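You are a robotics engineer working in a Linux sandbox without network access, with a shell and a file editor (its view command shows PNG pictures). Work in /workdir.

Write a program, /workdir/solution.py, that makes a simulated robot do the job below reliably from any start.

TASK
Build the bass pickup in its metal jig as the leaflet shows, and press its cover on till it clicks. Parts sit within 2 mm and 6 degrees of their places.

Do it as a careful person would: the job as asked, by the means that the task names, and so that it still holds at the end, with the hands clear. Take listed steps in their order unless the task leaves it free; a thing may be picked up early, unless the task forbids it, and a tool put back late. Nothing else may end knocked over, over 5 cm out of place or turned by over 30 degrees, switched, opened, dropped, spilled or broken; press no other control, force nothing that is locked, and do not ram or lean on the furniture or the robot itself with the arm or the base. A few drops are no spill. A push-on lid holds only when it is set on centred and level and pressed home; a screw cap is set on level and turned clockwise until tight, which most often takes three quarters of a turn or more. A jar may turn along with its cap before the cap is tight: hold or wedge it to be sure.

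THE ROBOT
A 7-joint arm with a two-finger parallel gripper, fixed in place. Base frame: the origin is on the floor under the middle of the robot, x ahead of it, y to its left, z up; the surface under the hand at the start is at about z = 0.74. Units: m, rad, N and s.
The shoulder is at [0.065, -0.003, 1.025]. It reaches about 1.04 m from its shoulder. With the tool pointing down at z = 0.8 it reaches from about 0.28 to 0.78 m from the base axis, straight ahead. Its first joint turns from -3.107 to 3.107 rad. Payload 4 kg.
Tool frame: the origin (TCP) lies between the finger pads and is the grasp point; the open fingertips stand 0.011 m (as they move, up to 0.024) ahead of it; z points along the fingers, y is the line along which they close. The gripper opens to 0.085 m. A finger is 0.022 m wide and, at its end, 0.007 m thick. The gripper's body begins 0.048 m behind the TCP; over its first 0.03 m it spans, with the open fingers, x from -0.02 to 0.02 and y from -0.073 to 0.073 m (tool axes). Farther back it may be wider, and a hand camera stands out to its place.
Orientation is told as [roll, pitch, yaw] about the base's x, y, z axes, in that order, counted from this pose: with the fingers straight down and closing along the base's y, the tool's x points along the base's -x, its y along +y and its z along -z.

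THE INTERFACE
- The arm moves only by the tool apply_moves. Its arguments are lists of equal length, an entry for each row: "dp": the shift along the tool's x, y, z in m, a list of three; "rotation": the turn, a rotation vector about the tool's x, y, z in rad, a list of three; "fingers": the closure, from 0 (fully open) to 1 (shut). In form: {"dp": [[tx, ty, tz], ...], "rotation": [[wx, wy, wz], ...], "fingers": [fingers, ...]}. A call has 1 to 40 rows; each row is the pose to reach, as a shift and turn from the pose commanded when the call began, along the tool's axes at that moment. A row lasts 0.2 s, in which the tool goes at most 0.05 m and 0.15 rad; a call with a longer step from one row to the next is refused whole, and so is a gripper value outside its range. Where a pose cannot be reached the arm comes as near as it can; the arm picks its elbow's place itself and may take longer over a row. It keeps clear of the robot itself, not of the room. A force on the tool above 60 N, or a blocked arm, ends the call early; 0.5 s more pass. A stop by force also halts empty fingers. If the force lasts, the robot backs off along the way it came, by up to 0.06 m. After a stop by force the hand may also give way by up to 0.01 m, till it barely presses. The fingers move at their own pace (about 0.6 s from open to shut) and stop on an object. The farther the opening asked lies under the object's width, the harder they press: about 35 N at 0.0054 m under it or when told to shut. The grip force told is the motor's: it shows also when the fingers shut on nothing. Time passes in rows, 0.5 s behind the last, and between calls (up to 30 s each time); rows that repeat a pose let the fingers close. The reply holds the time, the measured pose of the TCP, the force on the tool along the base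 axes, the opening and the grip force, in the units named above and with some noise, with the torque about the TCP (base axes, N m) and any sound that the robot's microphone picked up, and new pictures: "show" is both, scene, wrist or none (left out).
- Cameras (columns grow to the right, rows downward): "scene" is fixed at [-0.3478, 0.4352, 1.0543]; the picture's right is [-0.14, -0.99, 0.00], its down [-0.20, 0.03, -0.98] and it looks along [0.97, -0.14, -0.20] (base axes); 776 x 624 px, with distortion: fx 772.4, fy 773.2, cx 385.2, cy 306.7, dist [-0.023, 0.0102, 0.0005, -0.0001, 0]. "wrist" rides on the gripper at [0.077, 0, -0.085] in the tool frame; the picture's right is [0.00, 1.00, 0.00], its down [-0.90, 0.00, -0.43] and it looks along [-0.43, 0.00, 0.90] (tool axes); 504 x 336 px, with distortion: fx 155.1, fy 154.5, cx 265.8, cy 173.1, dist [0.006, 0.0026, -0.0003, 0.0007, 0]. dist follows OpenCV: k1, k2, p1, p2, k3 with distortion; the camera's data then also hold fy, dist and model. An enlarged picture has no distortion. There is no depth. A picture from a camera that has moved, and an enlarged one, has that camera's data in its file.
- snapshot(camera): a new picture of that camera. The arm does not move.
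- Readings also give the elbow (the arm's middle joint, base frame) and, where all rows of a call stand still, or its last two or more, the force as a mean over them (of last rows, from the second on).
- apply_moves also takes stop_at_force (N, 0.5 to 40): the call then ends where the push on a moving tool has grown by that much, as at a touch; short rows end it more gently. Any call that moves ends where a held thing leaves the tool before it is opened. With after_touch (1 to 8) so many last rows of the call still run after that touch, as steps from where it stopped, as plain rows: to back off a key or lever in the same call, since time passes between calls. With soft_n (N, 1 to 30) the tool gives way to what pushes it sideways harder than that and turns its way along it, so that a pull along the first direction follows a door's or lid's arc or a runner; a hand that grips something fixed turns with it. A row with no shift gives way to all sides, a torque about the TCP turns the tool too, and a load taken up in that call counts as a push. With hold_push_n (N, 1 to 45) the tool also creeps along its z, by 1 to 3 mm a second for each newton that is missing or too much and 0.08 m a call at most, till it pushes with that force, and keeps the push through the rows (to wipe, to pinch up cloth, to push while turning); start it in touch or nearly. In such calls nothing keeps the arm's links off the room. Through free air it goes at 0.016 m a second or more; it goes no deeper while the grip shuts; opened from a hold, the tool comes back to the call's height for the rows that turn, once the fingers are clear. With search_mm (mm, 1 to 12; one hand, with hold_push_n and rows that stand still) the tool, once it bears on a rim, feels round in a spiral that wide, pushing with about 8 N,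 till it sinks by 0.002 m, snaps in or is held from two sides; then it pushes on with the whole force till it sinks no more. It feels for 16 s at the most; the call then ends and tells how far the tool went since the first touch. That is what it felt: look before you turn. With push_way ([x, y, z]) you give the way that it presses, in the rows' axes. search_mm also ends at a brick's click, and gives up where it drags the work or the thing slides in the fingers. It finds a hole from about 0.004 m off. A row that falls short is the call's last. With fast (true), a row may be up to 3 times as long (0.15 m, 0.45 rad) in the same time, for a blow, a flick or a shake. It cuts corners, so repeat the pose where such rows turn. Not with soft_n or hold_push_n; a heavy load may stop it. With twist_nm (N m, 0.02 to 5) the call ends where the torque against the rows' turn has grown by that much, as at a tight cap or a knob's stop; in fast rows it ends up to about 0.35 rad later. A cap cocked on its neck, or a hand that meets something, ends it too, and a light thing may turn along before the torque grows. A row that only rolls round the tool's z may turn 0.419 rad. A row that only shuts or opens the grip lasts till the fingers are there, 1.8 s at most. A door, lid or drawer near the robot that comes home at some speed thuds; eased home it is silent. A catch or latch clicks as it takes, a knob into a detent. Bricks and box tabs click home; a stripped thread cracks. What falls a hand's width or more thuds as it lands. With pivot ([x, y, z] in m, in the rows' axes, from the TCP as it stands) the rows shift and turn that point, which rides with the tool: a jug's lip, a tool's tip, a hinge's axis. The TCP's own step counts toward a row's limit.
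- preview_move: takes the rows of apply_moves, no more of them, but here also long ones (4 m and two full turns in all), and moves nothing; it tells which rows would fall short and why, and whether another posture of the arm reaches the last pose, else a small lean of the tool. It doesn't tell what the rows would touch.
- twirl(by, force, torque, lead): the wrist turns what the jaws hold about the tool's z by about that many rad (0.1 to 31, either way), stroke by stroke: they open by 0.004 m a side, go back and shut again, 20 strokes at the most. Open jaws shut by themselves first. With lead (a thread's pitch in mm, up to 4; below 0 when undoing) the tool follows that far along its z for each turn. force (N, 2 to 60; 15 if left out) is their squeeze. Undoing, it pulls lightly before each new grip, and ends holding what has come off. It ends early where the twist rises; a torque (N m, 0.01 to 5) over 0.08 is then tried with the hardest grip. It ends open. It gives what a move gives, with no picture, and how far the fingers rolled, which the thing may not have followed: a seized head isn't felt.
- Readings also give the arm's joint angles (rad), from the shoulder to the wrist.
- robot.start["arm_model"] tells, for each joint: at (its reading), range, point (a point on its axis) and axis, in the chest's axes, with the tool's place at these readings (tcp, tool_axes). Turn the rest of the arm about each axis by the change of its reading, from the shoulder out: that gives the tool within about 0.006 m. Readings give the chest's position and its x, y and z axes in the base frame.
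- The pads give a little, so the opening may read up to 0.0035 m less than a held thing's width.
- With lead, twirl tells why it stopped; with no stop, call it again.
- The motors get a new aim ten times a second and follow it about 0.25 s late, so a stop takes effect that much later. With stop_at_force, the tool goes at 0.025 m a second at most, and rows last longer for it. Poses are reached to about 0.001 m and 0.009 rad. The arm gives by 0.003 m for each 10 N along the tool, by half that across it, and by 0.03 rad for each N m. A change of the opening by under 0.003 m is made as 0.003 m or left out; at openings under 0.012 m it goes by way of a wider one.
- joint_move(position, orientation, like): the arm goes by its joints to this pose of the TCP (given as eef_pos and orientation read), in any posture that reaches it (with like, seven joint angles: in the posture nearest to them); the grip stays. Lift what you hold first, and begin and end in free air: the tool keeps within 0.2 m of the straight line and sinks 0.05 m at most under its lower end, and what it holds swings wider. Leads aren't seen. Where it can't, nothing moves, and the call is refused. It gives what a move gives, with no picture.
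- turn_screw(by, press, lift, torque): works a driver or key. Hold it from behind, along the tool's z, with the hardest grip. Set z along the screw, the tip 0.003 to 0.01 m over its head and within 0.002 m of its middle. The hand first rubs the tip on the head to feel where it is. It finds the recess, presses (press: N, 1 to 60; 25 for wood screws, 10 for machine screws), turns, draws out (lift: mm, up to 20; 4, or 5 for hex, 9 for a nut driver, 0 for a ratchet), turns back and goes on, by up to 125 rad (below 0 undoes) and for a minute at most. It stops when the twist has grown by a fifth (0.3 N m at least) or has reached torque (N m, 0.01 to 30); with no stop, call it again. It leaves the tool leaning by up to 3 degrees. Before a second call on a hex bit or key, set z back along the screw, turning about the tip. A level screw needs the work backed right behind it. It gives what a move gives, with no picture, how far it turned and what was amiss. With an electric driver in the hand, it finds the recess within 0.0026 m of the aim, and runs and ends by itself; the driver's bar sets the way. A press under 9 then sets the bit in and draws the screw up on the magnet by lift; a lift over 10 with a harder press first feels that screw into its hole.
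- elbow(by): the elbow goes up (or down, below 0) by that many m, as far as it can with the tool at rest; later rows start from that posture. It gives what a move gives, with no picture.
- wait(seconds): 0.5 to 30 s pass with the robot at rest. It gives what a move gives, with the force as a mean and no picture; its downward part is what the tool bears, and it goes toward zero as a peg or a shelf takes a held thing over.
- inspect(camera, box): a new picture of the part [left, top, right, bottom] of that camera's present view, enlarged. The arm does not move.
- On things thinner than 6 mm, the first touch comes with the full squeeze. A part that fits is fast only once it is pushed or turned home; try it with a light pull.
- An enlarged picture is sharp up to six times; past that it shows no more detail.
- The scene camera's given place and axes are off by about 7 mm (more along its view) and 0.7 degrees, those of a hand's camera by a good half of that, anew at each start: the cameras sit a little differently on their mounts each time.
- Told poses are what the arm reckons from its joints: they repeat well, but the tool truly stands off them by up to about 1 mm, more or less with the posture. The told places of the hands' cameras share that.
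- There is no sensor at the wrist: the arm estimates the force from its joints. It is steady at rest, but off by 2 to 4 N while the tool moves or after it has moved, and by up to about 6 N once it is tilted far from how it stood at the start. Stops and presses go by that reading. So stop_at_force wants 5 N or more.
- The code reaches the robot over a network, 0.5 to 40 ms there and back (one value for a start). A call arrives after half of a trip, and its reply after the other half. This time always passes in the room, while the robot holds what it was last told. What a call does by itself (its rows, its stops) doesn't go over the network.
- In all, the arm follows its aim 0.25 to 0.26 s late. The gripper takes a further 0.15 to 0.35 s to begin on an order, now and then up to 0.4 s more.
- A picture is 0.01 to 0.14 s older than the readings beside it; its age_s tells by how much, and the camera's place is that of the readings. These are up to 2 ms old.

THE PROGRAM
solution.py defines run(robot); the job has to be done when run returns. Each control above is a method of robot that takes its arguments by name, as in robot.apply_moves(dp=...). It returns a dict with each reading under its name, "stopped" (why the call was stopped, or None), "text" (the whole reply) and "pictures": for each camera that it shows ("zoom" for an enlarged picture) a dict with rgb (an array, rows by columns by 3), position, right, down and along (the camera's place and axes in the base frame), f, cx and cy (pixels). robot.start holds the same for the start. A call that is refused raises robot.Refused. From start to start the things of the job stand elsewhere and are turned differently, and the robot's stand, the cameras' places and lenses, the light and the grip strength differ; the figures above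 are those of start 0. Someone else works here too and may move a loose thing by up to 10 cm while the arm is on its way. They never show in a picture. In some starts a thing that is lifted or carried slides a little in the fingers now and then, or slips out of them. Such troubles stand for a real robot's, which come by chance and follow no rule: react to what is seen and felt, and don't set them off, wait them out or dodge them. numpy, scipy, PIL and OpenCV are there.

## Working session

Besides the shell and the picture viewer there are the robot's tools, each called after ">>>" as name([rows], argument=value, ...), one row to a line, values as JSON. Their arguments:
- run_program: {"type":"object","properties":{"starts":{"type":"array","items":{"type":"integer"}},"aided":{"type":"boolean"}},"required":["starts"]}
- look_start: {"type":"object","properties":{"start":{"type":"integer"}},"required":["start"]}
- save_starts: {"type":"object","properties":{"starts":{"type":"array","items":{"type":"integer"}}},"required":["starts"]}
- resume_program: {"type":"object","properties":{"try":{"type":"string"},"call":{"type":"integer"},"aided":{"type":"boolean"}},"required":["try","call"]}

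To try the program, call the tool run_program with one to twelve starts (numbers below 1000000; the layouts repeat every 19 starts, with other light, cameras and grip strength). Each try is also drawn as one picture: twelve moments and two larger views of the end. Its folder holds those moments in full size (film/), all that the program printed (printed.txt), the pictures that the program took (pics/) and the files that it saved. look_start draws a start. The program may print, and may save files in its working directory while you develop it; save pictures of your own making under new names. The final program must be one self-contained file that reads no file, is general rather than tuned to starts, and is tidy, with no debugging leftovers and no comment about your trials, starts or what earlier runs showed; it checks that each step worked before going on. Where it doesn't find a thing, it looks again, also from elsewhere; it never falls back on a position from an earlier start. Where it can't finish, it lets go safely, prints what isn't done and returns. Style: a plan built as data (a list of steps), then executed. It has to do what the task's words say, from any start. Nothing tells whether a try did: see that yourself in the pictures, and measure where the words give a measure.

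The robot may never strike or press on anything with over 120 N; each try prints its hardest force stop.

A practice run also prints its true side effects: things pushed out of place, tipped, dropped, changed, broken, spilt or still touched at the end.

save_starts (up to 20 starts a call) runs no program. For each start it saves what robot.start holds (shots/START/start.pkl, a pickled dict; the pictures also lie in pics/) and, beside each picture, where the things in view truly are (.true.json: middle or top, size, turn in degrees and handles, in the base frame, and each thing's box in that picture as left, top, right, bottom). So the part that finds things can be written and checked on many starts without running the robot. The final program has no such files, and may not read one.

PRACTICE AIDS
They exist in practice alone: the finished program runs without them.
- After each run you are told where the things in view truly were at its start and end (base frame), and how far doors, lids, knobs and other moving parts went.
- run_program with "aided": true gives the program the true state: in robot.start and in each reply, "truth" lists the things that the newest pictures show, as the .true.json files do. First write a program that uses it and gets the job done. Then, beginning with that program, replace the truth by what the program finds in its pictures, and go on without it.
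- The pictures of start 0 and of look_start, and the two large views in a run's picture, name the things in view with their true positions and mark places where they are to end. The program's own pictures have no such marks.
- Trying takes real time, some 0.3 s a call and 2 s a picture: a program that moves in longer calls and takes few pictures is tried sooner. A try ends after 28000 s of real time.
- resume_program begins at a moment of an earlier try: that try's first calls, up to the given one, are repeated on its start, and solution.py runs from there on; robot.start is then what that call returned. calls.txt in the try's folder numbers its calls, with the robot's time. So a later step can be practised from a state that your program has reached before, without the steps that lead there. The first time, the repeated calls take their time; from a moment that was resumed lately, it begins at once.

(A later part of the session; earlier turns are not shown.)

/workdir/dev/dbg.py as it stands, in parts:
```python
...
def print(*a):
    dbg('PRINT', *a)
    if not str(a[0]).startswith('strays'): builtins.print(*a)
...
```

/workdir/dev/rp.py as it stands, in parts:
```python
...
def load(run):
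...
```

>>> run_program(starts=[4,10,7], aided=true)

```text
start 4: the program ran to its end; ended at 452 s after 270 calls; force stops 0; side effects: none; picture: runs/020_start4/film.png
truly, at the start (base frame, m): brass baseplate middle [0.319, 0.562, 0.751], turned -42.0 degrees; grey ferrite bar middle [0.257, 0.369, 0.744], turned -28.0 degrees; wound bobbin middle [0.366, 0.269, 0.746], turned 127.0 degrees; wound bobbin middle [0.217, 0.424, 0.746], turned 32.0 degrees; steel pole piece middle [0.58, 0.181, 0.751], turned 14.0 degrees; steel pole piece middle [0.407, 0.284, 0.751], turned 22.0 degrees; steel pole piece middle [0.437, 0.156, 0.751], turned -66.0 degrees; steel pole piece middle [0.392, 0.519, 0.751], turned 80.0 degrees; steel pole piece middle [0.627, 0.382, 0.751], turned -121.0 degrees; steel pole piece middle [0.256, 0.312, 0.751], turned -130.0 degrees; steel pole piece middle [0.399, 0.152, 0.751], turned -118.0 degrees; steel pole piece middle [0.28, 0.259, 0.751], turned -108.0 degrees; cream bass pickup cover middle [0.53, 0.457, 0.751], turned 155.0 degrees; hand brush middle [0.05, 0.594, 0.889], turned -43.0 degrees; pole block middle [0.501, 0.253, 0.748], turned -45.0 degrees
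truly, at the end (base frame, m): brass baseplate middle [0.433, 0.405, 0.769], turned 135.0 degrees; wound bobbin middle [0.44, 0.413, 0.775], turned 135.0 degrees; wound bobbin middle [0.425, 0.398, 0.775], turned 135.0 degrees; steel pole piece middle [0.47, 0.345, 0.769], turned 48.0 degrees; steel pole piece middle [0.299, 0.394, 0.745], turned 16.0 degrees; steel pole piece middle [0.352, 0.358, 0.745], turned -44.0 degrees; steel pole piece middle [0.392, 0.519, 0.751], turned 80.0 degrees; steel pole piece middle [0.42, 0.396, 0.786], turned -97.0 degrees; steel pole piece middle [0.392, 0.336, 0.745], turned -30.0 degrees; steel pole piece middle [0.398, 0.417, 0.786], turned 175.0 degrees; steel pole piece middle [0.531, 0.272, 0.767], turned -116.0 degrees; cream bass pickup cover middle [0.44, 0.413, 0.785], turned 135.0 degrees; pole block middle [0.501, 0.253, 0.748], turned -45.0 degrees; bass pickup leaflet middle [0.657, 0.566, 0.873], turned -42.0 degrees; hand brush middle [0.05, 0.594, 0.889], turned -43.0 degrees
7 the arm fell short of its aim (it was not stopped)

start 10: the program ran to its end; ended at 428 s after 272 calls; force stops 0; side effects: bass magnet is still touched; picture: runs/020_start10/film.png
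truly, at the start (base frame, m): brass baseplate middle [0.462, 0.631, 0.751], turned 144.0 degrees; grey ferrite bar middle [0.36, 0.722, 0.744], turned 178.0 degrees; wound bobbin middle [0.315, 0.636, 0.746], turned 74.0 degrees; wound bobbin middle [0.195, 0.594, 0.746], turned -131.0 degrees; steel pole piece middle [0.414, 0.413, 0.751], turned 31.0 degrees; steel pole piece middle [0.586, 0.467, 0.751], turned 40.0 degrees; steel pole piece middle [0.519, 0.567, 0.751], turned -94.0 degrees; steel pole piece middle [0.29, 0.363, 0.751], turned 56.0 degrees; steel pole piece middle [0.522, 0.335, 0.751], turned -87.0 degrees; steel pole piece middle [0.252, 0.68, 0.751], turned 84.0 degrees; steel pole piece middle [0.241, 0.449, 0.751], turned -81.0 degrees; steel pole piece middle [0.4, 0.353, 0.751], turned -63.0 degrees; cream bass pickup cover middle [0.34, 0.455, 0.751], turned -94.0 degrees; pole block middle [0.5, 0.395, 0.748], turned -45.0 degrees
truly, at the end (base frame, m): brass baseplate middle [0.433, 0.546, 0.769], turned 135.0 degrees; grey ferrite bar middle [0.394, 0.668, 0.796], turned -135.0 degrees; wound bobbin middle [0.315, 0.636, 0.746], turned 74.0 degrees; wound bobbin middle [0.195, 0.594, 0.746], turned -131.0 degrees; steel pole piece middle [0.414, 0.413, 0.751], turned 31.0 degrees; steel pole piece middle [0.586, 0.467, 0.751], turned 40.0 degrees; steel pole piece middle [0.519, 0.567, 0.751], turned -94.0 degrees; steel pole piece middle [0.29, 0.363, 0.751], turned 56.0 degrees; steel pole piece middle [0.522, 0.335, 0.751], turned -87.0 degrees; steel pole piece middle [0.252, 0.68, 0.751], turned 84.0 degrees; steel pole piece middle [0.241, 0.449, 0.751], turned -81.0 degrees; steel pole piece middle [0.4, 0.353, 0.751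], turned -63.0 degrees; cream bass pickup cover middle [0.34, 0.455, 0.751], turned -94.0 degrees; bass pickup leaflet middle [0.587, 0.727, 0.873], turned -44.0 degrees; pole block middle [0.5, 0.395, 0.748], turned -45.0 degrees; hand brush middle [0.049, 0.735, 0.889], turned -43.0 degrees
Trying to set in the ferrite bar: the hand gets no good grip on the ferrite bar.
Trying to set in the ferrite bar: the hand gets no good grip on the ferrite bar.
Trying to set in the ferrite bar: the hand gets no good grip on the ferrite bar.

start 7: the program ran to its end; ended at 571 s after 308 calls; force stops 0; side effects: none; picture: runs/020_start7/film.png
truly, at the start (base frame, m): brass baseplate middle [0.539, 0.363, 0.751], turned -49.0 degrees; grey ferrite bar middle [0.215, 0.4, 0.744], turned -106.0 degrees; wound bobbin middle [0.346, 0.258, 0.746], turned 115.0 degrees; wound bobbin middle [0.256, 0.315, 0.746], turned 118.0 degrees; steel pole piece middle [0.343, 0.133, 0.751], turned -167.0 degrees; steel pole piece middle [0.595, 0.232, 0.751], turned -9.0 degrees; steel pole piece middle [0.474, 0.408, 0.751], turned 144.0 degrees; steel pole piece middle [0.434, 0.033, 0.751], turned 176.0 degrees; steel pole piece middle [0.558, 0.269, 0.751], turned 99.0 degrees; steel pole piece middle [0.609, 0.103, 0.751], turned 35.0 degrees; steel pole piece middle [0.396, 0.061, 0.751], turned -101.0 degrees; cream bass pickup cover middle [0.639, 0.28, 0.751], turned -40.0 degrees; hand brush middle [0.085, 0.488, 0.889], turned -43.0 degrees; pole block middle [0.536, 0.147, 0.748], turned -45.0 degrees
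truly, at the end (base frame, m): brass baseplate middle [0.469, 0.299, 0.769], turned -45.0 degrees; wound bobbin middle [0.477, 0.307, 0.775], turned 135.0 degrees; wound bobbin middle [0.461, 0.291, 0.775], turned -45.0 degrees; steel pole piece middle [0.472, 0.184, 0.745], turned 140.0 degrees; steel pole piece middle [0.595, 0.232, 0.751], turned -9.0 degrees; steel pole piece middle [0.445, 0.317, 0.792], turned -35.0 degrees; steel pole piece middle [0.471, 0.302, 0.785], turned 48.0 degrees; steel pole piece middle [0.461, 0.29, 0.786], turned -129.0 degrees; steel pole piece middle [0.328, 0.271, 0.745], turned 113.0 degrees; steel pole piece middle [0.471, 0.518, 0.745], turned -91.0 degrees; steel pole piece middle [0.549, 0.162, 0.767], turned -96.0 degrees; cream bass pickup cover middle [0.519, 0.249, 0.771], turned -45.0 degrees; pole block middle [0.536, 0.147, 0.748], turned -45.0 degrees; bass pickup leaflet middle [0.633, 0.527, 0.873], turned -38.0 degrees; hand brush middle [0.085, 0.488, 0.889], turned -43.0 degrees
```

```bash
cd /workdir; grep -h -e TIP -e touch runs/020_start{4,10,7}/dbg.txt | cut -c1-60 | tr '\n' ';'; echo; grep -v -e travel -e strays runs/020_start10/dbg.txt | grep -A9 'look ferr' | head -14 | cut -c1-150; grep -v -e travel runs/020_start7/dbg.txt | grep -A9 'look ferr' | head -9 | cut -c1-150;  grep -e DROP -e PRINT -e '!' runs/020_start{4,7}/dbg.txt | grep -v strays | cut -c6-110; python3 - <<'E'
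import pickle
for s in (4,7):
    D=pickle.load(open(f'runs/020_start{s}/log.pkl','rb')); print(s,[(i+1,l['tag']) for i,l in enumerate(D['log']) if l['tag'][:3] in('ref','dro')])
E
```

```text
[43/p24] touch -0.74 [-1.6 -2.4  5.9];[47/p24] TIP 0 0.1 [-2.7 -1.4 10.4];[51/p24] TIP 48 -0.06 [-0.4 -1.8 10.4];[86/p32] touch 0.74 [-3.9 -1.9 12. ];[107/p36] touch 0.53 [-3.  -3.  12.3];[127/p40] touch 0.74 [-3.3 -0.5  9.9];[43/p24] touch -0.64 [-0.5 -1.2  5.1];[47/p24] TIP 0 -0.1 [-1.9 -2.4  7.9];[51/p24] TIP 48 -0.06 [-0.6 -1.3  8.9];[39/p22] touch -0.94 [-2.4 -1.8  4.4];[43/p22] TIP 0 -0.1 [-1.5 -1.6  8.1];[47/p22] TIP 48 -0.36 [ 0.  -3.4  8.2];[118/p34] touch 0.57 [-2.2 -2.1  8.2];[139/p38] touch 0.57 [-3.7  0.7  5.6];[160/p42] touch 0.56 [-1.9 -2.2  7. ];
[84/p30] look ferrite bar [359.37 722.52 739.43   0.     0.   177.54] [-0.12 -0.07]
[84/p30] pick [  -7.21    0.     21.56 -104.09  104.09  -37.89] cost 16.1 open 71 slant 40
[88/p30] shut 60.1 [-0.6  0.9  2. ] [ 0.91  0.63 -0.82  0.08 -0.01 -0.23]
[92/p30] aside [ 393.48  667.64  739.37   -0.     -0.   -135.04] 2.8 [ 0.7 -1.   5.6]
[96/p31] look ferrite bar [ 393.48  667.64  739.37   -0.     -0.   -135.04] [-0.46  0.61]
[96/p31] pick [ -0.42  -0.    27.47  -0.   172.    -0.  ] cost 2.2 open 23 slant 8
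[100/p31] shut 10.9 [-0.1  0.   0. ] [-0.05  0.31  1.17  0.13 -0.21 -0.08]
[104/p31] aside [ 393.48  667.64  739.37   -0.     -0.   -135.04] 1.4 [-0.6 -0.3  4.3]
[109/p32] look ferrite bar [ 393.48  667.64  739.37   -0.     -0.   -135.04] [-0.25 -0.27]
[109/p32] pick [ -0.42   0.    27.47   0.   172.    -0.  ] cost 2.2 open 23 slant 8
[113/p32] shut 10.9 [ 0.8 -0.6  0.8] [ 0.05  0.09  0.36 -0.28  0.08 -0.06]
[117/p32] aside [ 393.48  667.64  739.37   -0.     -0.   -135.04] 1.3 [-0.5  0.8  1.9]
[122/p33] look ferrite bar [ 393.48  667.64  739.37   -0.     -0.   -135.04] [ 0.07 -0.09]
[122/p33] pick [ -0.42  -0.    27.47   0.   172.     0.  ] cost 2.2 open 23 slant 8
[80/p28] look ferrite bar [526.69 346.04 739.09  -0.     0.   131.06] None
[83/p29] look pole piece [229.73 416.9  739.1    0.     0.    74.  ] None
[86/p30] look ferrite bar [214.78 398.46 739.25  -0.    -0.    74.82] [1.91 0.97]
[86/p30] pick [ -8.45  -0.    21.41 -98.86  98.86 -44.01] cost 25.3 open 71 slant 48
[90/p30] shut 60.0 [0.5 0.3 1.7] [ 0.74 -0.03 -0.64  0.01  0.07  0.04]
[96/p30] aside [699.44 152.05 739.06   0.     0.    45.36] 2.3 [-1.7  0.3  1.8]
[100/p31] look ferrite bar [699.44 152.05 739.06   0.     0.    45.36] [0.76 0.46]
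[100/p31] pick [   0.     0.    27.5    0.  -180.    -0. ] cost 0.6 open 23 slant 0
[104/p31] shut 11.0 [ 0.8  0.3 -2.5] [ 0.1  -0.02  0.43  0.11  0.17  0.23]
020_start4/dbg.txt:[42/p24]    ! stopped in row 12: the force on the tool changed by as much as was asked
020_start4/dbg.txt:[144/p44] DROP pole piece [393. 428. 739.]
020_start4/dbg.txt:[160/p48] DROP pole piece [422. 365. 739.]
020_start4/dbg.txt:[176/p52] DROP pole piece [526. 272. 740.]
020_start4/dbg.txt:[192/p56] DROP pole piece [419. 438. 739.]
020_start4/dbg.txt:[208/p60] DROP pole piece [463. 356. 739.]
020_start4/dbg.txt:[224/p64] DROP pole piece [295. 385. 739.]
020_start4/dbg.txt:[240/p68] DROP pole piece [422. 398. 739.]
020_start4/dbg.txt:[256/p72] DROP cover [418. 399. 739.]
020_start4/dbg.txt:[257/p72] PRINT 7 the arm fell short of its aim (it was not stopped)
020_start7/dbg.txt:[38/p22]    ! stopped in row 12: the force on the tool changed by as much as was asked
020_start7/dbg.txt:[112/p33]    ! stopped in row 3: it sank and bears again, or is held from two sides; t
020_start7/dbg.txt:[177/p46] DROP pole piece [480. 245. 739.]
020_start7/dbg.txt:[193/p50] DROP pole piece [473. 293. 739.]
020_start7/dbg.txt:[209/p54] DROP pole piece [549. 161. 739.]
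020_start7/dbg.txt:[225/p58] DROP pole piece [494. 281. 739.]
020_start7/dbg.txt:[241/p62] DROP pole piece [457. 364. 739.]
020_start7/dbg.txt:[257/p66] DROP pole piece [331. 277. 739.]
020_start7/dbg.txt:[274/p70] DROP pole piece [451. 302. 739.]
020_start7/dbg.txt:[290/p74] DROP cover [507. 282. 739.]
4 [(41, 'ref'), (42, 'ref'), (43, 'ref'), (45, 'drop0'), (46, 'drop0'), (47, 'drop0'), (49, 'drop1'), (50, 'drop1'), (51, 'drop1'), (53, 'drop2'), (54, 'drop2'), (55, 'drop2'), (57, 'drop3'), (58, 'drop3'), (59, 'drop3'), (61, 'drop4'), (62, 'drop4'), (63, 'drop4'), (65, 'drop5'), (66, 'drop5'), (67, 'drop5'), (69, 'drop6'), (70, 'drop6'), (71, 'drop6')]
7 [(43, 'ref'), (44, 'ref'), (45, 'ref'), (47, 'drop0'), (48, 'drop0'), (49, 'drop0'), (51, 'drop1'), (52, 'drop1'), (53, 'drop1'), (55, 'drop2'), (56, 'drop2'), (57, 'drop2'), (59, 'drop3'), (60, 'drop3'), (61, 'drop3'), (63, 'drop4'), (64, 'drop4'), (65, 'drop4'), (67, 'drop5'), (68, 'drop5'), (69, 'drop5'), (71, 'drop6'), (72, 'drop6'), (73, 'drop6'), (75, 'drop7'), (76, 'drop7'), (77, 'drop7')]
```

```bash
cd /workdir; wc -l dev/src/*.py dev/dbg.py; cat dev/build.sh; cat dev/src/a_geometry.py dev/src/b_picture.py
```

```text
  300 dev/src/a_geometry.py
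  159 dev/src/b_picture.py
  135 dev/src/c_arm.py
   41 dev/src/d_calib.py
  249 dev/src/e_scene.py
   95 dev/src/f_grasp.py
  470 dev/src/g_job.py
   36 dev/dbg.py
 1485 total
#!/bin/bash
cd /workdir
if [ "$1" = final ]; then cat dev/src/[a-z]_*.py | grep -v '#DBG' | python3 -c "
import sys,re; sys.stdout.write(re.sub(r'\n{4,}', '\n\n\n', sys.stdin.read()))" > solution.py
else cat dev/src/[a-z]_*.py dev/dbg.py $1 > solution.py; fi
python3 -c "import solution"
"""Builds a bass pickup in its jig, in the leaflet's order, and presses the cover on till it clicks.

The wrist camera surveys the mat and is calibrated on the jig. Parts are found by fitting their edges
to its pictures. Each one is picked up, measured in the fingers, lined up with what is already in the
jig, set in under a force limit and checked before the next one. Lengths are in metres, except for the
drawings of the parts and of the hand, which are in millimetres.
"""
import functools
import itertools
from dataclasses import dataclass

import cv2
import numpy as np
from numpy.linalg import inv, norm
from scipy import ndimage
from scipy.spatial.transform import Rotation

MM = 1e-3
DEG = np.pi / 180
SIDES = (1, -1)


class Trouble(Exception):
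    """Something did not go as it should."""


# ---------------------------------------------------------------- poses and boxes

def frame(xyz=(0, 0, 0), turn=(0, 0, 0)):
    """The pose at xyz, turned by a rotation vector."""
    pose = np.eye(4)
    pose[:3, :3] = cv2.Rodrigues(np.array(turn, float))[0]
    pose[:3, 3] = xyz
    return pose


def spin(yaw):
    return frame(turn=(0, 0, yaw))


def rise(height):
    return frame((0, 0, height))


def to_pose(vector):
    return frame(vector[:3], vector[3:6])


def to_vector(pose):
    return np.r_[pose[:3, 3], Rotation.from_matrix(pose[:3, :3]).as_rotvec()]


def carry(pose, points):
    return np.asarray(points) @ pose[:3, :3].T + pose[:3, 3]


def wrap(angle):
    return (angle + np.pi) % (2 * np.pi) - np.pi


def heading(pose):
    return np.arctan2(pose[1, 0], pose[0, 0])


def slant(pose):
    """The angle between a pose's z axis and the vertical."""
    return np.arccos(min(1.0, abs(pose[2, 2])))


def apart(a, b):
    """The horizontal distance between two poses."""
    return norm(a[:2, 3] - b[:2, 3])


def box(x, y, z):
    """A box as its lowest and highest corner, from three spans in mm."""
    return np.sort(np.array([x, y, z], float), axis=1).T * MM


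def corners(bounds):
    return np.array(list(itertools.product(*np.transpose(bounds))))


def skin(boxes, spacing):
    """Points all over the faces of some boxes."""
    points = []
    for low, high in boxes:
        ticks = [np.linspace(a, b, int((b - a) / spacing) + 2) for a, b in zip(low, high)]
        grid = np.stack(np.meshgrid(*ticks), -1).reshape(-1, 3)
        points.append(grid[(np.isclose(grid, low) | np.isclose(grid, high)).any(1)])
    return np.vstack(points)


def box_distance(boxes, points):
    """The least distance from some points to some boxes; below zero where one is inside."""
    beyond = np.maximum(boxes[:, None, 0] - points, points - boxes[:, None, 1])
    return (norm(np.maximum(beyond, 0), axis=2) + np.minimum(beyond.max(2), 0)).min(initial=1.0)


def screened(boxes, eye, points):
    """For each point, whether one of the boxes stands between it and the eye."""
    rays = points - eye + 1e-12
    cuts = (boxes[:, :, None] - eye) / rays
    enter, leave = cuts.min(1).max(2), cuts.max(1).min(2)
    return ((enter < leave) & (enter > 0) & (enter < 0.995)).any(0)


def least_squares(residuals, size, rounds=2):
    """Gauss-Newton from zero; residuals(x) gives the residuals and their weights."""
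    x = np.zeros(size)
    for _ in range(rounds):
        error, weight = residuals(x)
        slope = np.array([residuals(x + 1e-6 * axis)[0] - error for axis in np.eye(size)]).T / 1e-6
        x = x - np.linalg.solve(slope.T @ (slope * weight[:, None]), slope.T @ (weight * error))
    return x


# ---------------------------------------------------------------- drawings of the parts
# A part's origin is the middle of its foot and its x axis runs along it. An edge is a row of
# points, each with the edge's direction there.

def line(a, b, count):
    a, b = np.array(a, float), np.array(b, float)
    along = (np.arange(count)[:, None] + 0.5) / count
    return np.c_[(a + along * (b - a)) * MM, np.tile((b - a) / norm(b - a), (count, 1))]


def arc(x, y, z, radius, count, start=0, end=360):
    angle = (start + (np.arange(count) + 0.5) / count * (end - start)) * DEG
    cos, sin = np.cos(angle), np.sin(angle)
    return np.c_[np.c_[x + radius * cos, y + radius * sin, z + 0 * cos] * MM, -sin, cos, 0 * cos]


def rectangle(x, y, z, half_x, half_y, count_x, count_y, corner=0.7):
    a, b = half_x - corner, half_y - corner
    return np.vstack([line((x + s * a, y + s * half_y, z), (x - s * a, y + s * half_y, z), count_x) for s in SIDES]
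                     + [line((x + s * half_x, y - s * b, z), (x + s * half_x, y + s * b, z), count_y) for s in SIDES])


class Hold:
    """A way to pinch a part: two faces this far apart, this long and spanning some heights, and how high
    the fingertips best stand on them. The faces may lie off the part's middle, and across it."""

    def __init__(self, width, length, heights, tips, middle=(0, 0), turn=0):
        self.width, self.slide = width * MM, max(length / 2 - 11, 8) * MM
        self.pose = frame(np.r_[middle, tips] * MM, (0, 0, turn * DEG))
        faces = [box((-length / 2, length / 2), (y, y), np.subtract(heights, tips)) for y in (-width / 2, width / 2)]
        self.faces = np.array([np.unique(skin([face], 1.5 * MM), axis=0) for face in faces])


class Shape:
    """A kind of thing: its size, its edges (the outline first), the boxes that make it up, and its holds.

    A part that has fallen over is a shape of its own. It names the upright kind, and the pose within
    itself that has to be set flat on the mat for it to be upright again."""

    def __init__(self, name, size, edges, boxes=None, holds=(), kind=None, righting=None):
        edges = list(edges)
        self.name, self.holds, self.kind, self.righting = name, holds, kind or self, righting
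        self.size = np.array(size) * MM
        self.outline, self.edges = edges[0], np.vstack(edges)
        self.bounds = box((-size[0] / 2, size[0] / 2), (-size[1] / 2, size[1] / 2), (0, size[2]))
        self.boxes = np.array(boxes or [self.bounds])
        self.skin = skin(self.boxes, 4 * MM)


COLUMNS = (-28.5, -9.5, 9.5, 28.5)
ROW = 11.1
JIG_TOP = 18.5
RAIL_TOP = 23.0


def jig_edges():
    yield rectangle(0, 0, 16.8, 69.71, 44.81, 30, 20, 3)
    for i, j in itertools.product(SIDES, SIDES):
        yield arc(i * 60.89, j * 35.94, 18.8, 3.99, 12)
        yield line((i * 17.24, j * 26.4, RAIL_TOP), (i * 17.24, j * 29.8, RAIL_TOP), 3)
        for x, y in ((45.55, 25.44), (51.03, 30.79)):
            yield line((i * x, 0, RAIL_TOP), (i * x, j * (y - 1), RAIL_TOP), 8)
            yield line((i * 18.2, j * y, RAIL_TOP), (i * (x - 1), j * y, RAIL_TOP), 10)


def baseplate_edges():
    yield rectangle(0, 0, 2, 45, 24.75, 20, 12, 8)
    for s in SIDES:
        yield rectangle(0, s * 19.64, 10, 35, 2.28, 16, 2)
        yield rectangle(s * 32.07, 0, 5.9, 1.47, 4.98, 2, 8)
        for x in (-19, 0, 19):
            yield rectangle(x, s * 7.74, 5.9, 2.96, 1.78, 5, 2)


def bobbin_edges():
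    yield np.vstack([line((s * 31.2, s * 10.7, 12), (-s * 31.2, s * 10.7, 12), 24) for s in SIDES]
                    + [arc(s * 31.2, 0, 12, 10.7, 16, -90 * s, 180 - 90 * s) for s in SIDES])
    for x, radius, count in [(38, 1.8, 8), (-38, 1.8, 8)] + [(x, 4.91, 20) for x in COLUMNS]:
        yield arc(x, 0, 12, radius, count)


JIG = Shape("jig", (140, 90, RAIL_TOP), jig_edges(),
            [box((-70, 70), (-45, 45), (0, 16.8)), box((-68, 68), (-43, 43), (16, JIG_TOP))]
            + [box((i * 45.6, i * 51), (-30.8, 30.8), (JIG_TOP, RAIL_TOP)) for i in SIDES]
            + [box((i * 17.3, i * 51), (j * 25.5, j * 30.8), (JIG_TOP, RAIL_TOP)) for i in SIDES for j in SIDES])
BLOCK = Shape("pole block", (150, 73, 16),
              [rectangle(0, 0, 16, 75.1, 36.4, 40, 20, 2)]
              + [arc(2 * x, s * 19, 16, 5, 12) for x in COLUMNS for s in SIDES])
BASEPLATE = Shape("baseplate", (90, 49.5, 22), baseplate_edges(),
                  [box((-44, 44), (-24.5, 24.5), (0, 2)), box((-33.5, 33.5), (-9.5, 9.5), (2, 5.9))]
                  + [box((-35, 35), (s * 17.4, s * 21.9), (2, 10)) for s in SIDES]
                  + [box((i * 36.5, i * 39.5), (j * 9.6, j * 12.6), (2, 22)) for i in SIDES for j in SIDES],
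                  [Hold(43.8, 70, (2, 10), 4)] + [Hold(4.5, 70, (2, 10), 6.5, (0, s * 19.64)) for s in SIDES]
                  + [Hold(25.2, 1, (2, 22), 11.5, (s * 38, 0)) for s in SIDES])
BAR = Shape("ferrite bar", (59.3, 10.7, 8), [rectangle(0, 0, 8, 29.62, 5.36, 30, 10)],
            holds=[Hold(10.7, 59.3, (0, 8), 3), Hold(59.3, 3, (0, 7.5), 2, turn=90)])
BOBBIN = Shape("bobbin", (83.8, 21.4, 12), bobbin_edges(),
               [box((-34, 34), (-10.7, 10.7), (0, 12)), box((-41.9, 41.9), (-6, 6), (0, 12))],
               [Hold(21.4, 62.4, (0, 12), 6)])
POLE = Shape("pole piece", (9.5, 9.5, 22), [arc(0, 0, 21.5, 4.3, 24)], holds=[Hold(9.5, 0, (0, 21), 12)])
COVER = Shape("cover", (89.7, 49.4, 22),
              [rectangle(0, 0, 22, 44.85, 24.7, 24, 12, 8)] + [arc(x, s * ROW, 22, 5.28, 16) for x in COLUMNS for s in SIDES],
              [box((-44.85, 44.85), (-18, 18), (0, 22)), box((-38, 38), (-24.7, 24.7), (0, 22))],
              [Hold(49.4, 72, (0, 22), 10)])
BAR_ON_SIDE = Shape("ferrite bar", (59.3, 8, 10.7), [rectangle(0, 0, 10.7, 29.62, 4, 30, 8)],
                    holds=[Hold(59.3, 2, (0, 10), 3, turn=90), Hold(8, 59.3, (0, 10.7), 4)],
                    kind=BAR, righting=frame((0, -4 * MM, 0), (-60 * DEG, 0, 0)) @ frame((0, -5 * MM, 0)))
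LYING_POLE = Shape("pole piece", (22, 9.5, 9.5), [rectangle(0, 0, 8, 10.7, 3.4, 16, 6)],
                   holds=[Hold(9.5, 20, (4.75, 4.75), 0.5), Hold(22, 2, (1, 8), 2, turn=90)],
                   kind=POLE, righting=frame((-11 * MM, 0, 4.75 * MM), (0, 90 * DEG, 0)))

# A pole seen from close by, from its -x side. Over the mat it mirrors the green, and only its top stands out.
POLE_TOP = np.vstack([arc(0, 0, 21.03, 4.8, 24, 90, 270), arc(0, 0, 22, 3.83, 14, -55, 55)])
POLE_IN_HAND = np.vstack([arc(0, 0, 22, 3.83, 40), arc(0, 0, 21.03, 4.8, 14, 100, 260), arc(0, 0, 0.3, 4.75, 14, 125, 235)])


@dataclass(eq=False)
class Thing:
    shape: Shape
    pose: np.ndarray

    def corners(self, margin=0.0):
        return carry(self.pose, corners(self.shape.bounds + [[-margin, -margin, 0], [margin, margin, 0]]))

    def gap(self, points):
        return box_distance(self.shape.boxes, carry(inv(self.pose), points))

    @property
    def top(self):
        return self.pose @ rise(self.shape.size[2])

    @property
    def middle(self):
        return carry(self.pose, (0, 0, 2 * MM))


def skins(things):
    return np.vstack([carry(thing.pose, thing.shape.skin) for thing in things])


# ---------------------------------------------------------------- drawing of the hand

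FULL_OPENING = 0.085
FINGERS_DOWN = np.diag([-1.0, 1.0, -1.0, 1.0])


def tip_reach(opening):
    """How far the fingertips stand ahead of the TCP; they swing forward as they shut."""
    return np.sqrt(0.0575 ** 2 - (opening / 2 - 0.0055) ** 2) - 0.033


def fingertips_on(place):
    """The tool pose at which the shut fingertips just touch a place from above."""
    return place @ rise(tip_reach(0)) @ FINGERS_DOWN


@functools.lru_cache(256)
def hand_boxes(opening):
    pad, tip = opening / 2 / MM, tip_reach(opening) / MM
    boxes = [box((-20, 20), (-40, 40), (-110, -48)), box((-46, 46), (-46, 46), (-300, -110)),
             box((-38, 38), (-38, 38), (-110, -68)), box((-58, 100), (-17, 17), (-115, -72)),
             box((0, 80), (-46, 46), (-160, -135))]
    for s in SIDES:
        boxes += [box((-11, 11), (s * pad, s * (pad + 7)), (tip - 6, tip)),
                  box((-11, 11), (s * pad, s * (pad + 13)), (tip - 38, tip - 6)),
                  box((-20, 20), (s * pad, s * (63 + pad / 4)), (-110, tip - 38))]
    return np.array(boxes)


@functools.cache
def hand_skin(opening_cm):
    return skin(hand_boxes(opening_cm / 100), 0.014)


def hand_points(opening):
    return hand_skin(round(opening * 100 + 0.3))


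def hand_gap(boxes, tool, points):
    """The least distance from the hand's boxes to some points."""
    near = carry(inv(tool), points)
    by_fingers = (abs(near) < [0.026, 0.09, 0.06]).all(1) & (near[:, 2] < 0.032)
    return box_distance(boxes, near[by_fingers | (near[:, 2] < -0.06)])

# ---------------------------------------------------------------- pictures

def told_pose(shot):
    """The camera's pose that comes with a picture."""
    axes = np.transpose([shot["right"], shot["down"], shot["along"]])
    return frame(shot["position"], Rotation.from_matrix(axes).as_rotvec())


def slopes(image):
    return [cv2.Scharr(image, -1, dx, 1 - dx, scale=1 / 32) for dx in (1, 0)]


def disc(radius):
    size = 2 * int(round(radius)) + 1
    return cv2.getStructuringElement(cv2.MORPH_ELLIPSE, (size, size))


class Picture:
    """A picture from the wrist camera, with the pose and opening that the hand had."""

    def __init__(self, shot, arm):
        self.arm, self.tool, self.opening = arm, arm.pose, arm.opening
        self.rgb, self.f = shot["rgb"], shot["f"]
        self.centre = np.array([shot["cx"], shot["cy"]]) - 0.5
        self.size = np.array(self.rgb.shape[1::-1])
        r, g, b = cv2.split(cv2.GaussianBlur(np.sqrt(self.rgb.astype(np.float32) + 4), (0, 0), 0.8))
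        self.tones = cv2.merge([(r + g + b) / 3, 1.5 * (g - r), g - b])
        self.slopes = slopes(self.tones)
        self.tint = cv2.GaussianBlur(np.where(g > 0.99 * b, 2 * np.log(g / r), 0), (0, 0), 0.7)

    @property
    def camera(self):
        return self.tool @ self.arm.mount

    def pixels(self, seen):
        """The pixels of points given in the camera's frame."""
        return self.centre + self.f * seen[..., :2] / np.maximum(seen[..., 2:], 1e-4)

    def project(self, points):
        return self.pixels(carry(inv(self.camera), points))

    def on_plane(self, pixels, z):
        """The points at height z that lie under some pixels."""
        camera = self.camera
        rays = np.c_[(pixels - self.centre) / self.f, np.ones(len(pixels))] @ camera[:3, :3].T
        return camera[:3, 3] + rays * (camera[2, 3] - z) / np.maximum(-rays[:, 2:], 0.2)

    def sample(self, mask, points):
        """A mask's values at the pixels of some points; False outside the picture."""
        pixels = np.rint(np.clip(self.project(points), -1, self.size)).astype(int) + 1
        return np.pad(mask, 1)[pixels[..., 1], pixels[..., 0]]

    def silhouettes(self, things, margin):
        mask = np.zeros(self.rgb.shape[:2], np.uint8)
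        for thing in things:
            points = thing.corners(margin)
            if carry(inv(self.camera), points)[:, 2].min() > 0.02:
                cv2.fillConvexPoly(mask, cv2.convexHull(np.rint(self.project(points)).astype(np.int32)), 1)
        return mask > 0

    def pixel_size(self, pose):
        return carry(inv(self.camera), pose[:3, 3])[2] / self.f

    def shows(self, points, blockers=()):
        """For each point, whether it is in the picture and not behind the hand or one of the blockers."""
        pixels, eye = self.project(points), self.camera[:3, 3]
        shown = ((pixels > 3) & (pixels < self.size - 4)).all(1)
        hand = hand_boxes(self.opening) + [[-MM / 2], [MM / 2]]
        solids = [(self.tool, hand[hand[:, 1, 0] < 0.04])] + [(t.pose, t.shape.boxes) for t in blockers]
        for pose, boxes in solids:
            back = inv(pose)
            shown &= ~screened(boxes, carry(back, eye), carry(back, points))
        return shown

    def match(self, seen_from, edges, scale):
        """Looks across each edge point for the picture's edge, within about scale metres.

        Gives the pixels found, the edges' normals, and how clear each edge is (0 to 1)."""
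        seen = carry(seen_from, edges[:, :3])
        pixels = self.pixels(seen)
        along = self.pixels(carry(seen_from, edges[:, :3] + 1e-4 * edges[:, 3:])) - pixels
        along /= norm(along, axis=1, keepdims=True) + 1e-12
        normal = along[:, ::-1] * [1, -1]
        spread = np.clip(scale * self.f / np.median(seen[:, 2]), 0.7, 20)
        steps = np.arange(-np.ceil(2.5 * spread), np.ceil(2.5 * spread) + 0.1, 0.5)
        probes = (pixels[:, None] + steps[:, None] * normal[:, None]).astype(np.float32)
        gx, gy = (cv2.remap(slope, probes, None, cv2.INTER_LINEAR) for slope in self.slopes)
        across, lengthwise = (norm(gx * way[:, :1, None] + gy * way[:, 1:, None], axis=2) for way in (normal, along))
        left, middle, right = across[:, :-2], across[:, 1:-1], across[:, 2:]
        peak = (middle >= left) & (middle > right) & (middle > 2 * lengthwise[:, 1:-1])
        clear = peak * middle ** 2 / (middle ** 2 + 0.15 ** 2)
        best = np.arange(len(edges)), (clear * np.exp(-0.5 * (steps[1:-1] / spread) ** 2)).argmax(1)
        bend = np.maximum(2 * middle[best] - left[best] - right[best], 1e-6)
        shift = steps[1:-1][best[1]] + np.clip(0.25 * (right[best] - left[best]) / bend, -0.5, 0.5)
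        return pixels + shift[:, None] * normal, normal, clear[best]

    def misfit(self, seen_from, edges, matched, scale):
        """How far, in metres, each edge point lies from its match, and the weight that it deserves."""
        pixels, normal, clear = matched
        seen = carry(seen_from, edges[:, :3])
        pixel = abs(seen[:, 2].mean()) / self.f
        error = ((self.pixels(seen) - pixels) * normal).sum(1) * pixel
        return error, clear / (1 + (error / (0.6 * max(scale, 0.7 * pixel))) ** 2)

    def agreement(self, pose, edges, scale=0.25 * MM):
        """How well each edge point of a thing at this pose is borne out (0 to 1)."""
        seen_from = inv(self.camera) @ pose
        tolerance = max(2 * scale, 1.2 * seen_from[2, 3] / self.f)
        return self.misfit(seen_from, edges, self.match(seen_from, edges, scale), tolerance)[1]


EDGE_NOISE = 0.4 * MM
FINE = (0.6 * MM, 0.4 * MM, 0.25 * MM, 0.2 * MM)
COARSE = (2 * MM, 1.4 * MM, 0.9 * MM) + FINE


def slack(x, y, z, roll, pitch, yaw):
    """How far a pose may be from its guess, along and about its own axes, in mm and degrees."""
    return np.array([x * MM, y * MM, z * MM, roll * DEG, pitch * DEG, yaw * DEG]) + 1e-6


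def fit(pictures, edges, guess, leeway, scales=FINE, blockers=()):
    """Moves a guessed pose till the edges lie on the pictures'. Gives it, and the share that do."""
    views = [(p, edges[p.shows(carry(guess, edges[:, :3]), blockers)]) for p in pictures]
    views = [(p, inv(p.camera) @ guess, shown) for p, shown in views if len(shown) >= 8]
    if not views:
        return guess, 0.0
    moved = np.zeros(6)
    for scale in scales:
        matches = [p.match(seen_from @ to_pose(moved), shown, scale) for p, seen_from, shown in views]

        def residuals(x):
            step = to_pose(moved + x)
            errors, weights = zip(*(p.misfit(seen_from @ step, shown, matched, scale)
                                    for (p, seen_from, shown), matched in zip(views, matches)))
            return (np.r_[np.concatenate(errors) / EDGE_NOISE, (moved + x) / leeway],
                    np.r_[np.concatenate(weights), np.ones(6)])

        moved = moved + least_squares(residuals, 6)
    pose = guess @ to_pose(moved)
    return pose, np.concatenate([p.agreement(pose, shown) for p, _, shown in views]).mean()


def best_guess(picture, edges, guesses, scale, blockers=()):
    """Of some poses, the one whose edges lie best on the picture's."""
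    shown = edges[picture.shows(carry(guesses[len(guesses) // 2], edges[:, :3]), blockers)]
    shown = shown[::len(shown) // 100 + 1]
    if len(shown) < 8:
        return guesses[len(guesses) // 2]
    return max(guesses, key=lambda pose: picture.agreement(pose, shown, scale).sum())


def shifted(pose, span, step, height_span=0.0):
    """The poses on a grid around one, along its own axes."""
    ticks = np.arange(-span, span + 1e-9, step)
    heights = np.arange(-height_span, height_span + 1e-9, 2 * step)
    return [pose @ frame(xyz) for xyz in itertools.product(ticks, ticks, heights)]
```

```bash
cd /workdir; cat dev/src/c_arm.py dev/src/d_calib.py
```

```text
# ---------------------------------------------------------------- the arm

SHOULDER = np.array([0.06, 0.0, 1.025])
UPPER_ARM, FOREARM, WRIST_BEHIND_TCP = 0.4208, 0.3143, 0.3095
REACH = 0.72
ROLL_LIMIT = 2.9


def posture(tool):
    """A tool pose as place, lean and yaw; the yaw is counted as the last joint would wind to it."""
    axis = np.cross([0, 0, -1.0], tool[:3, 2])
    lean = axis / np.sinc(slant(tool) / np.pi)
    yaw = heading(frame(turn=-lean) @ tool @ FINGERS_DOWN)
    return np.r_[tool[:3, 3], lean[:2], neutral_yaw(tool) + wrap(yaw - neutral_yaw(tool))]


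def from_posture(p):
    return frame(p[:3], (p[3], p[4], 0)) @ spin(p[5]) @ FINGERS_DOWN


def wrist_centre(tool):
    return carry(tool, (0, 0, -WRIST_BEHIND_TCP))


def neutral_yaw(tool):
    """The yaw at which the last joint is in the middle of its range, with the tool at this place."""
    x, y, _ = wrist_centre(tool) - SHOULDER
    return np.arctan2(y, x) - np.pi


def reachable(tool, roll_limit=ROLL_LIMIT):
    """Whether the arm gets to a tool pose with its elbow up, and its wrist neither straight nor at an end."""
    x, y, z = wrist_centre(tool) - SHOULDER
    span = norm([x, y, z])
    if not 0.25 < span < REACH:
        return False
    dip = np.arccos((span ** 2 + FOREARM ** 2 - UPPER_ARM ** 2) / (2 * span * FOREARM)) - np.arcsin(z / span)
    wrist = (spin(np.arctan2(y, x)) @ frame(turn=(0, np.pi / 2 + dip, 0))).T @ tool
    yaw = posture(tool)[5] - neutral_yaw(tool)
    roll = yaw + wrap(-np.arctan2(wrist[2, 1], -wrist[2, 0]) + np.pi - yaw)
    return np.cos(1.97) < wrist[2, 2] < np.cos(0.25) and max(abs(yaw), abs(roll)) < roll_limit


def within_reach(tool):
    """The tool at the same place, leaning outward as far as the arm needs to get there."""
    x, y, _ = tool[:3, 3] - SHOULDER
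    for lean in np.arange(0, 46, 2) * DEG:
        leaning = frame(tool[:3, 3], lean * np.array([y, -x, 0]) / np.hypot(x, y)) @ frame(-tool[:3, 3]) @ tool
        if norm(wrist_centre(leaning) - SHOULDER) < REACH - 0.004:
            break
    return leaning


def at_height(tool, z):
    return rise(z - tool[2, 3]) @ tool


def between(start, end, stride, turn=0.12):
    """Evenly spaced tool poses from one to another, without the first."""
    a, b = posture(start), posture(end)
    count = int(max(norm((b - a)[:3]) / stride, (norm((b - a)[3:5]) + abs((b - a)[5])) / turn)) + 1
    return [from_posture(a + (b - a) * (i + 1) / count) for i in range(count)]


def path(stations, stride):
    """The rows that lead from the first of some tool poses through the others, with a pause at each."""
    return [row for a, b in zip(stations, stations[1:]) for row in between(a, b, stride) + [b]]


class Arm:
    """Moves the hand and takes pictures with its camera."""

    def __init__(self, robot):
        self.robot = robot
        self.asked = FULL_OPENING               # the opening that the fingers go to in every move
        self.heard = []
        self.take_readings(robot.start)
        self.aim = self.pose                    # the commanded pose, from which a call's rows count
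        self.lens = robot.start["pictures"]["wrist"]
        self.mount = inv(self.pose) @ told_pose(self.lens)

    def take_readings(self, reply):
        turn = Rotation.from_euler("xyz", reply["orientation"]).as_rotvec()
        self.pose = frame(reply["eef_pos"], turn) @ FINGERS_DOWN
        self.opening = max(reply["width"], 0.0)
        self.force = np.array(reply["wrist_force"])
        self.joints, self.stopped = reply["joint angles"], reply["stopped"]
        if "heard" in reply:
            self.heard.append(str(reply["heard"]))

    def send(self, rows, in_touch=False, **options):
        """Goes through tool poses, one to a row, till the last one or a stop."""
        for first in range(0, len(rows), 40):
            batch = rows[first:first + 40]
            moves = np.array([to_vector(inv(self.aim) @ row) for row in batch])
            reply = self.robot.apply_moves(dp=moves[:, :3].tolist(), rotation=moves[:, 3:].tolist(),
                                           fingers=[1 - float(self.asked) / FULL_OPENING] * len(moves), **options)
            self.take_readings(reply)
            lag = to_vector(inv(batch[-1]) @ self.pose)
            strayed = not in_touch and (norm(lag[:3]) > 2.5 * MM or norm(lag[3:]) > DEG)
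            if self.stopped or strayed or "now the measured one" in reply["text"]:
                self.aim = self.pose
                return
            self.aim = batch[-1] if in_touch else batch[-1] @ to_pose(lag / 5)

    def move(self, *stations, stride=0.025, **options):
        self.send(path([self.aim, *stations], stride), **options)

    def keep_elbow_up(self):
        if abs(self.joints[2]) > 0.8:
            self.take_readings(self.robot.elbow(by=0.4))
            self.aim = self.pose

    def feel_for_hole(self):
        self.send([self.aim] * 3, hold_push_n=8, search_mm=3)
        self.aim = self.pose

    def set_opening(self, opening):
        self.asked = min(opening, FULL_OPENING)
        self.send([self.aim] * 3, in_touch=True)

    def look(self, points=None):
        """A picture that just takes in the points, or else the whole view."""
        full = np.array(self.lens["rgb"].shape[1::-1], float)
        low, high = np.zeros(2), full
        if points is not None:
            seen = carry(inv(self.pose @ self.mount), points)
            pixels = self.lens["f"] * seen[:, :2] / np.maximum(seen[:, 2:], 0.01) + [self.lens["cx"], self.lens["cy"]]
            low, high = np.clip(pixels.min(0), 0, full), np.clip(pixels.max(0), 0, full)
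        size = full * np.clip(((high - low + 6) / full).max(), 1 / 6, 1)
        corner = np.clip((low + high - size) / 2, 0, full - size)
        reply = self.robot.inspect(camera="wrist", box=[int(edge) for edge in (*corner, *(corner + size))])
        return Picture(reply["pictures"]["zoom"], self)


# ---------------------------------------------------------------- calibration

MOUNT_LEEWAY = slack(4, 4, 9, 0.7, 0.7, 0.7)
READING_LEEWAY = slack(0.25, 0.25, 0.25, 0.05, 0.05, 0.05)


def calibrate(arm, jig, pictures):
    """Finds the camera's true place on the hand, and the jig's, from several views of the jig.

    The jig's height is known already."""
    views = []
    for picture in pictures:
        guess = best_guess(picture, JIG.edges, shifted(jig.pose, 16 * MM, 2 * MM, 20 * MM), MM)
        pose, quality = fit([picture], JIG.edges, guess, slack(2, 2, 3, 1, 1, 2), COARSE[1:])
        if quality > 0.35:
            views.append((picture, JIG.edges[picture.shows(carry(pose, JIG.edges[:, :3]))], inv(picture.camera) @ pose))
    if len(views) < 4:
        raise Trouble("the jig is not clear enough in the pictures")

    def unpack(x):
        mount, pose = arm.mount @ to_pose(x[:6]), jig.pose @ frame(x[6:9], (0, 0, x[9]))
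        strays = x[10:].reshape(-1, 6)
        return mount, pose, [inv(view[0].tool @ to_pose(stray) @ mount) @ pose for view, stray in zip(views, strays)]

    leeway = np.r_[MOUNT_LEEWAY, slack(20, 20, 0.02, 0, 0, 5)[[0, 1, 2, 5]], np.tile(READING_LEEWAY, len(views))]
    found, seen_from = np.zeros(len(leeway)), [view[2] for view in views]
    for scale, tolerance in ((0.3 * MM, 20 * MM), (0.4 * MM, 0.4 * MM), (0.25 * MM, 0.25 * MM), (0.2 * MM, 0.2 * MM)):
        matches = [picture.match(pose, edges, scale) for (picture, edges, _), pose in zip(views, seen_from)]

        def residuals(x):
            errors, weights = zip(*(picture.misfit(pose, edges, matched, tolerance) for (picture, edges, _), pose, matched
                                    in zip(views, unpack(found + x)[2], matches)))
            return (np.r_[np.concatenate(errors) / EDGE_NOISE, (found + x) / leeway],
                    np.r_[np.concatenate(weights), np.ones(len(leeway))])

        found = found + least_squares(residuals, len(leeway), 3)
        seen_from = unpack(found)[2]
    print('strays',np.round(found[10:].reshape(-1,6)*1e3,2).tolist(), 'mount',np.round(found[:6]*1e3,2))  #DBG
    arm.mount, jig.pose, _ = unpack(found)
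```

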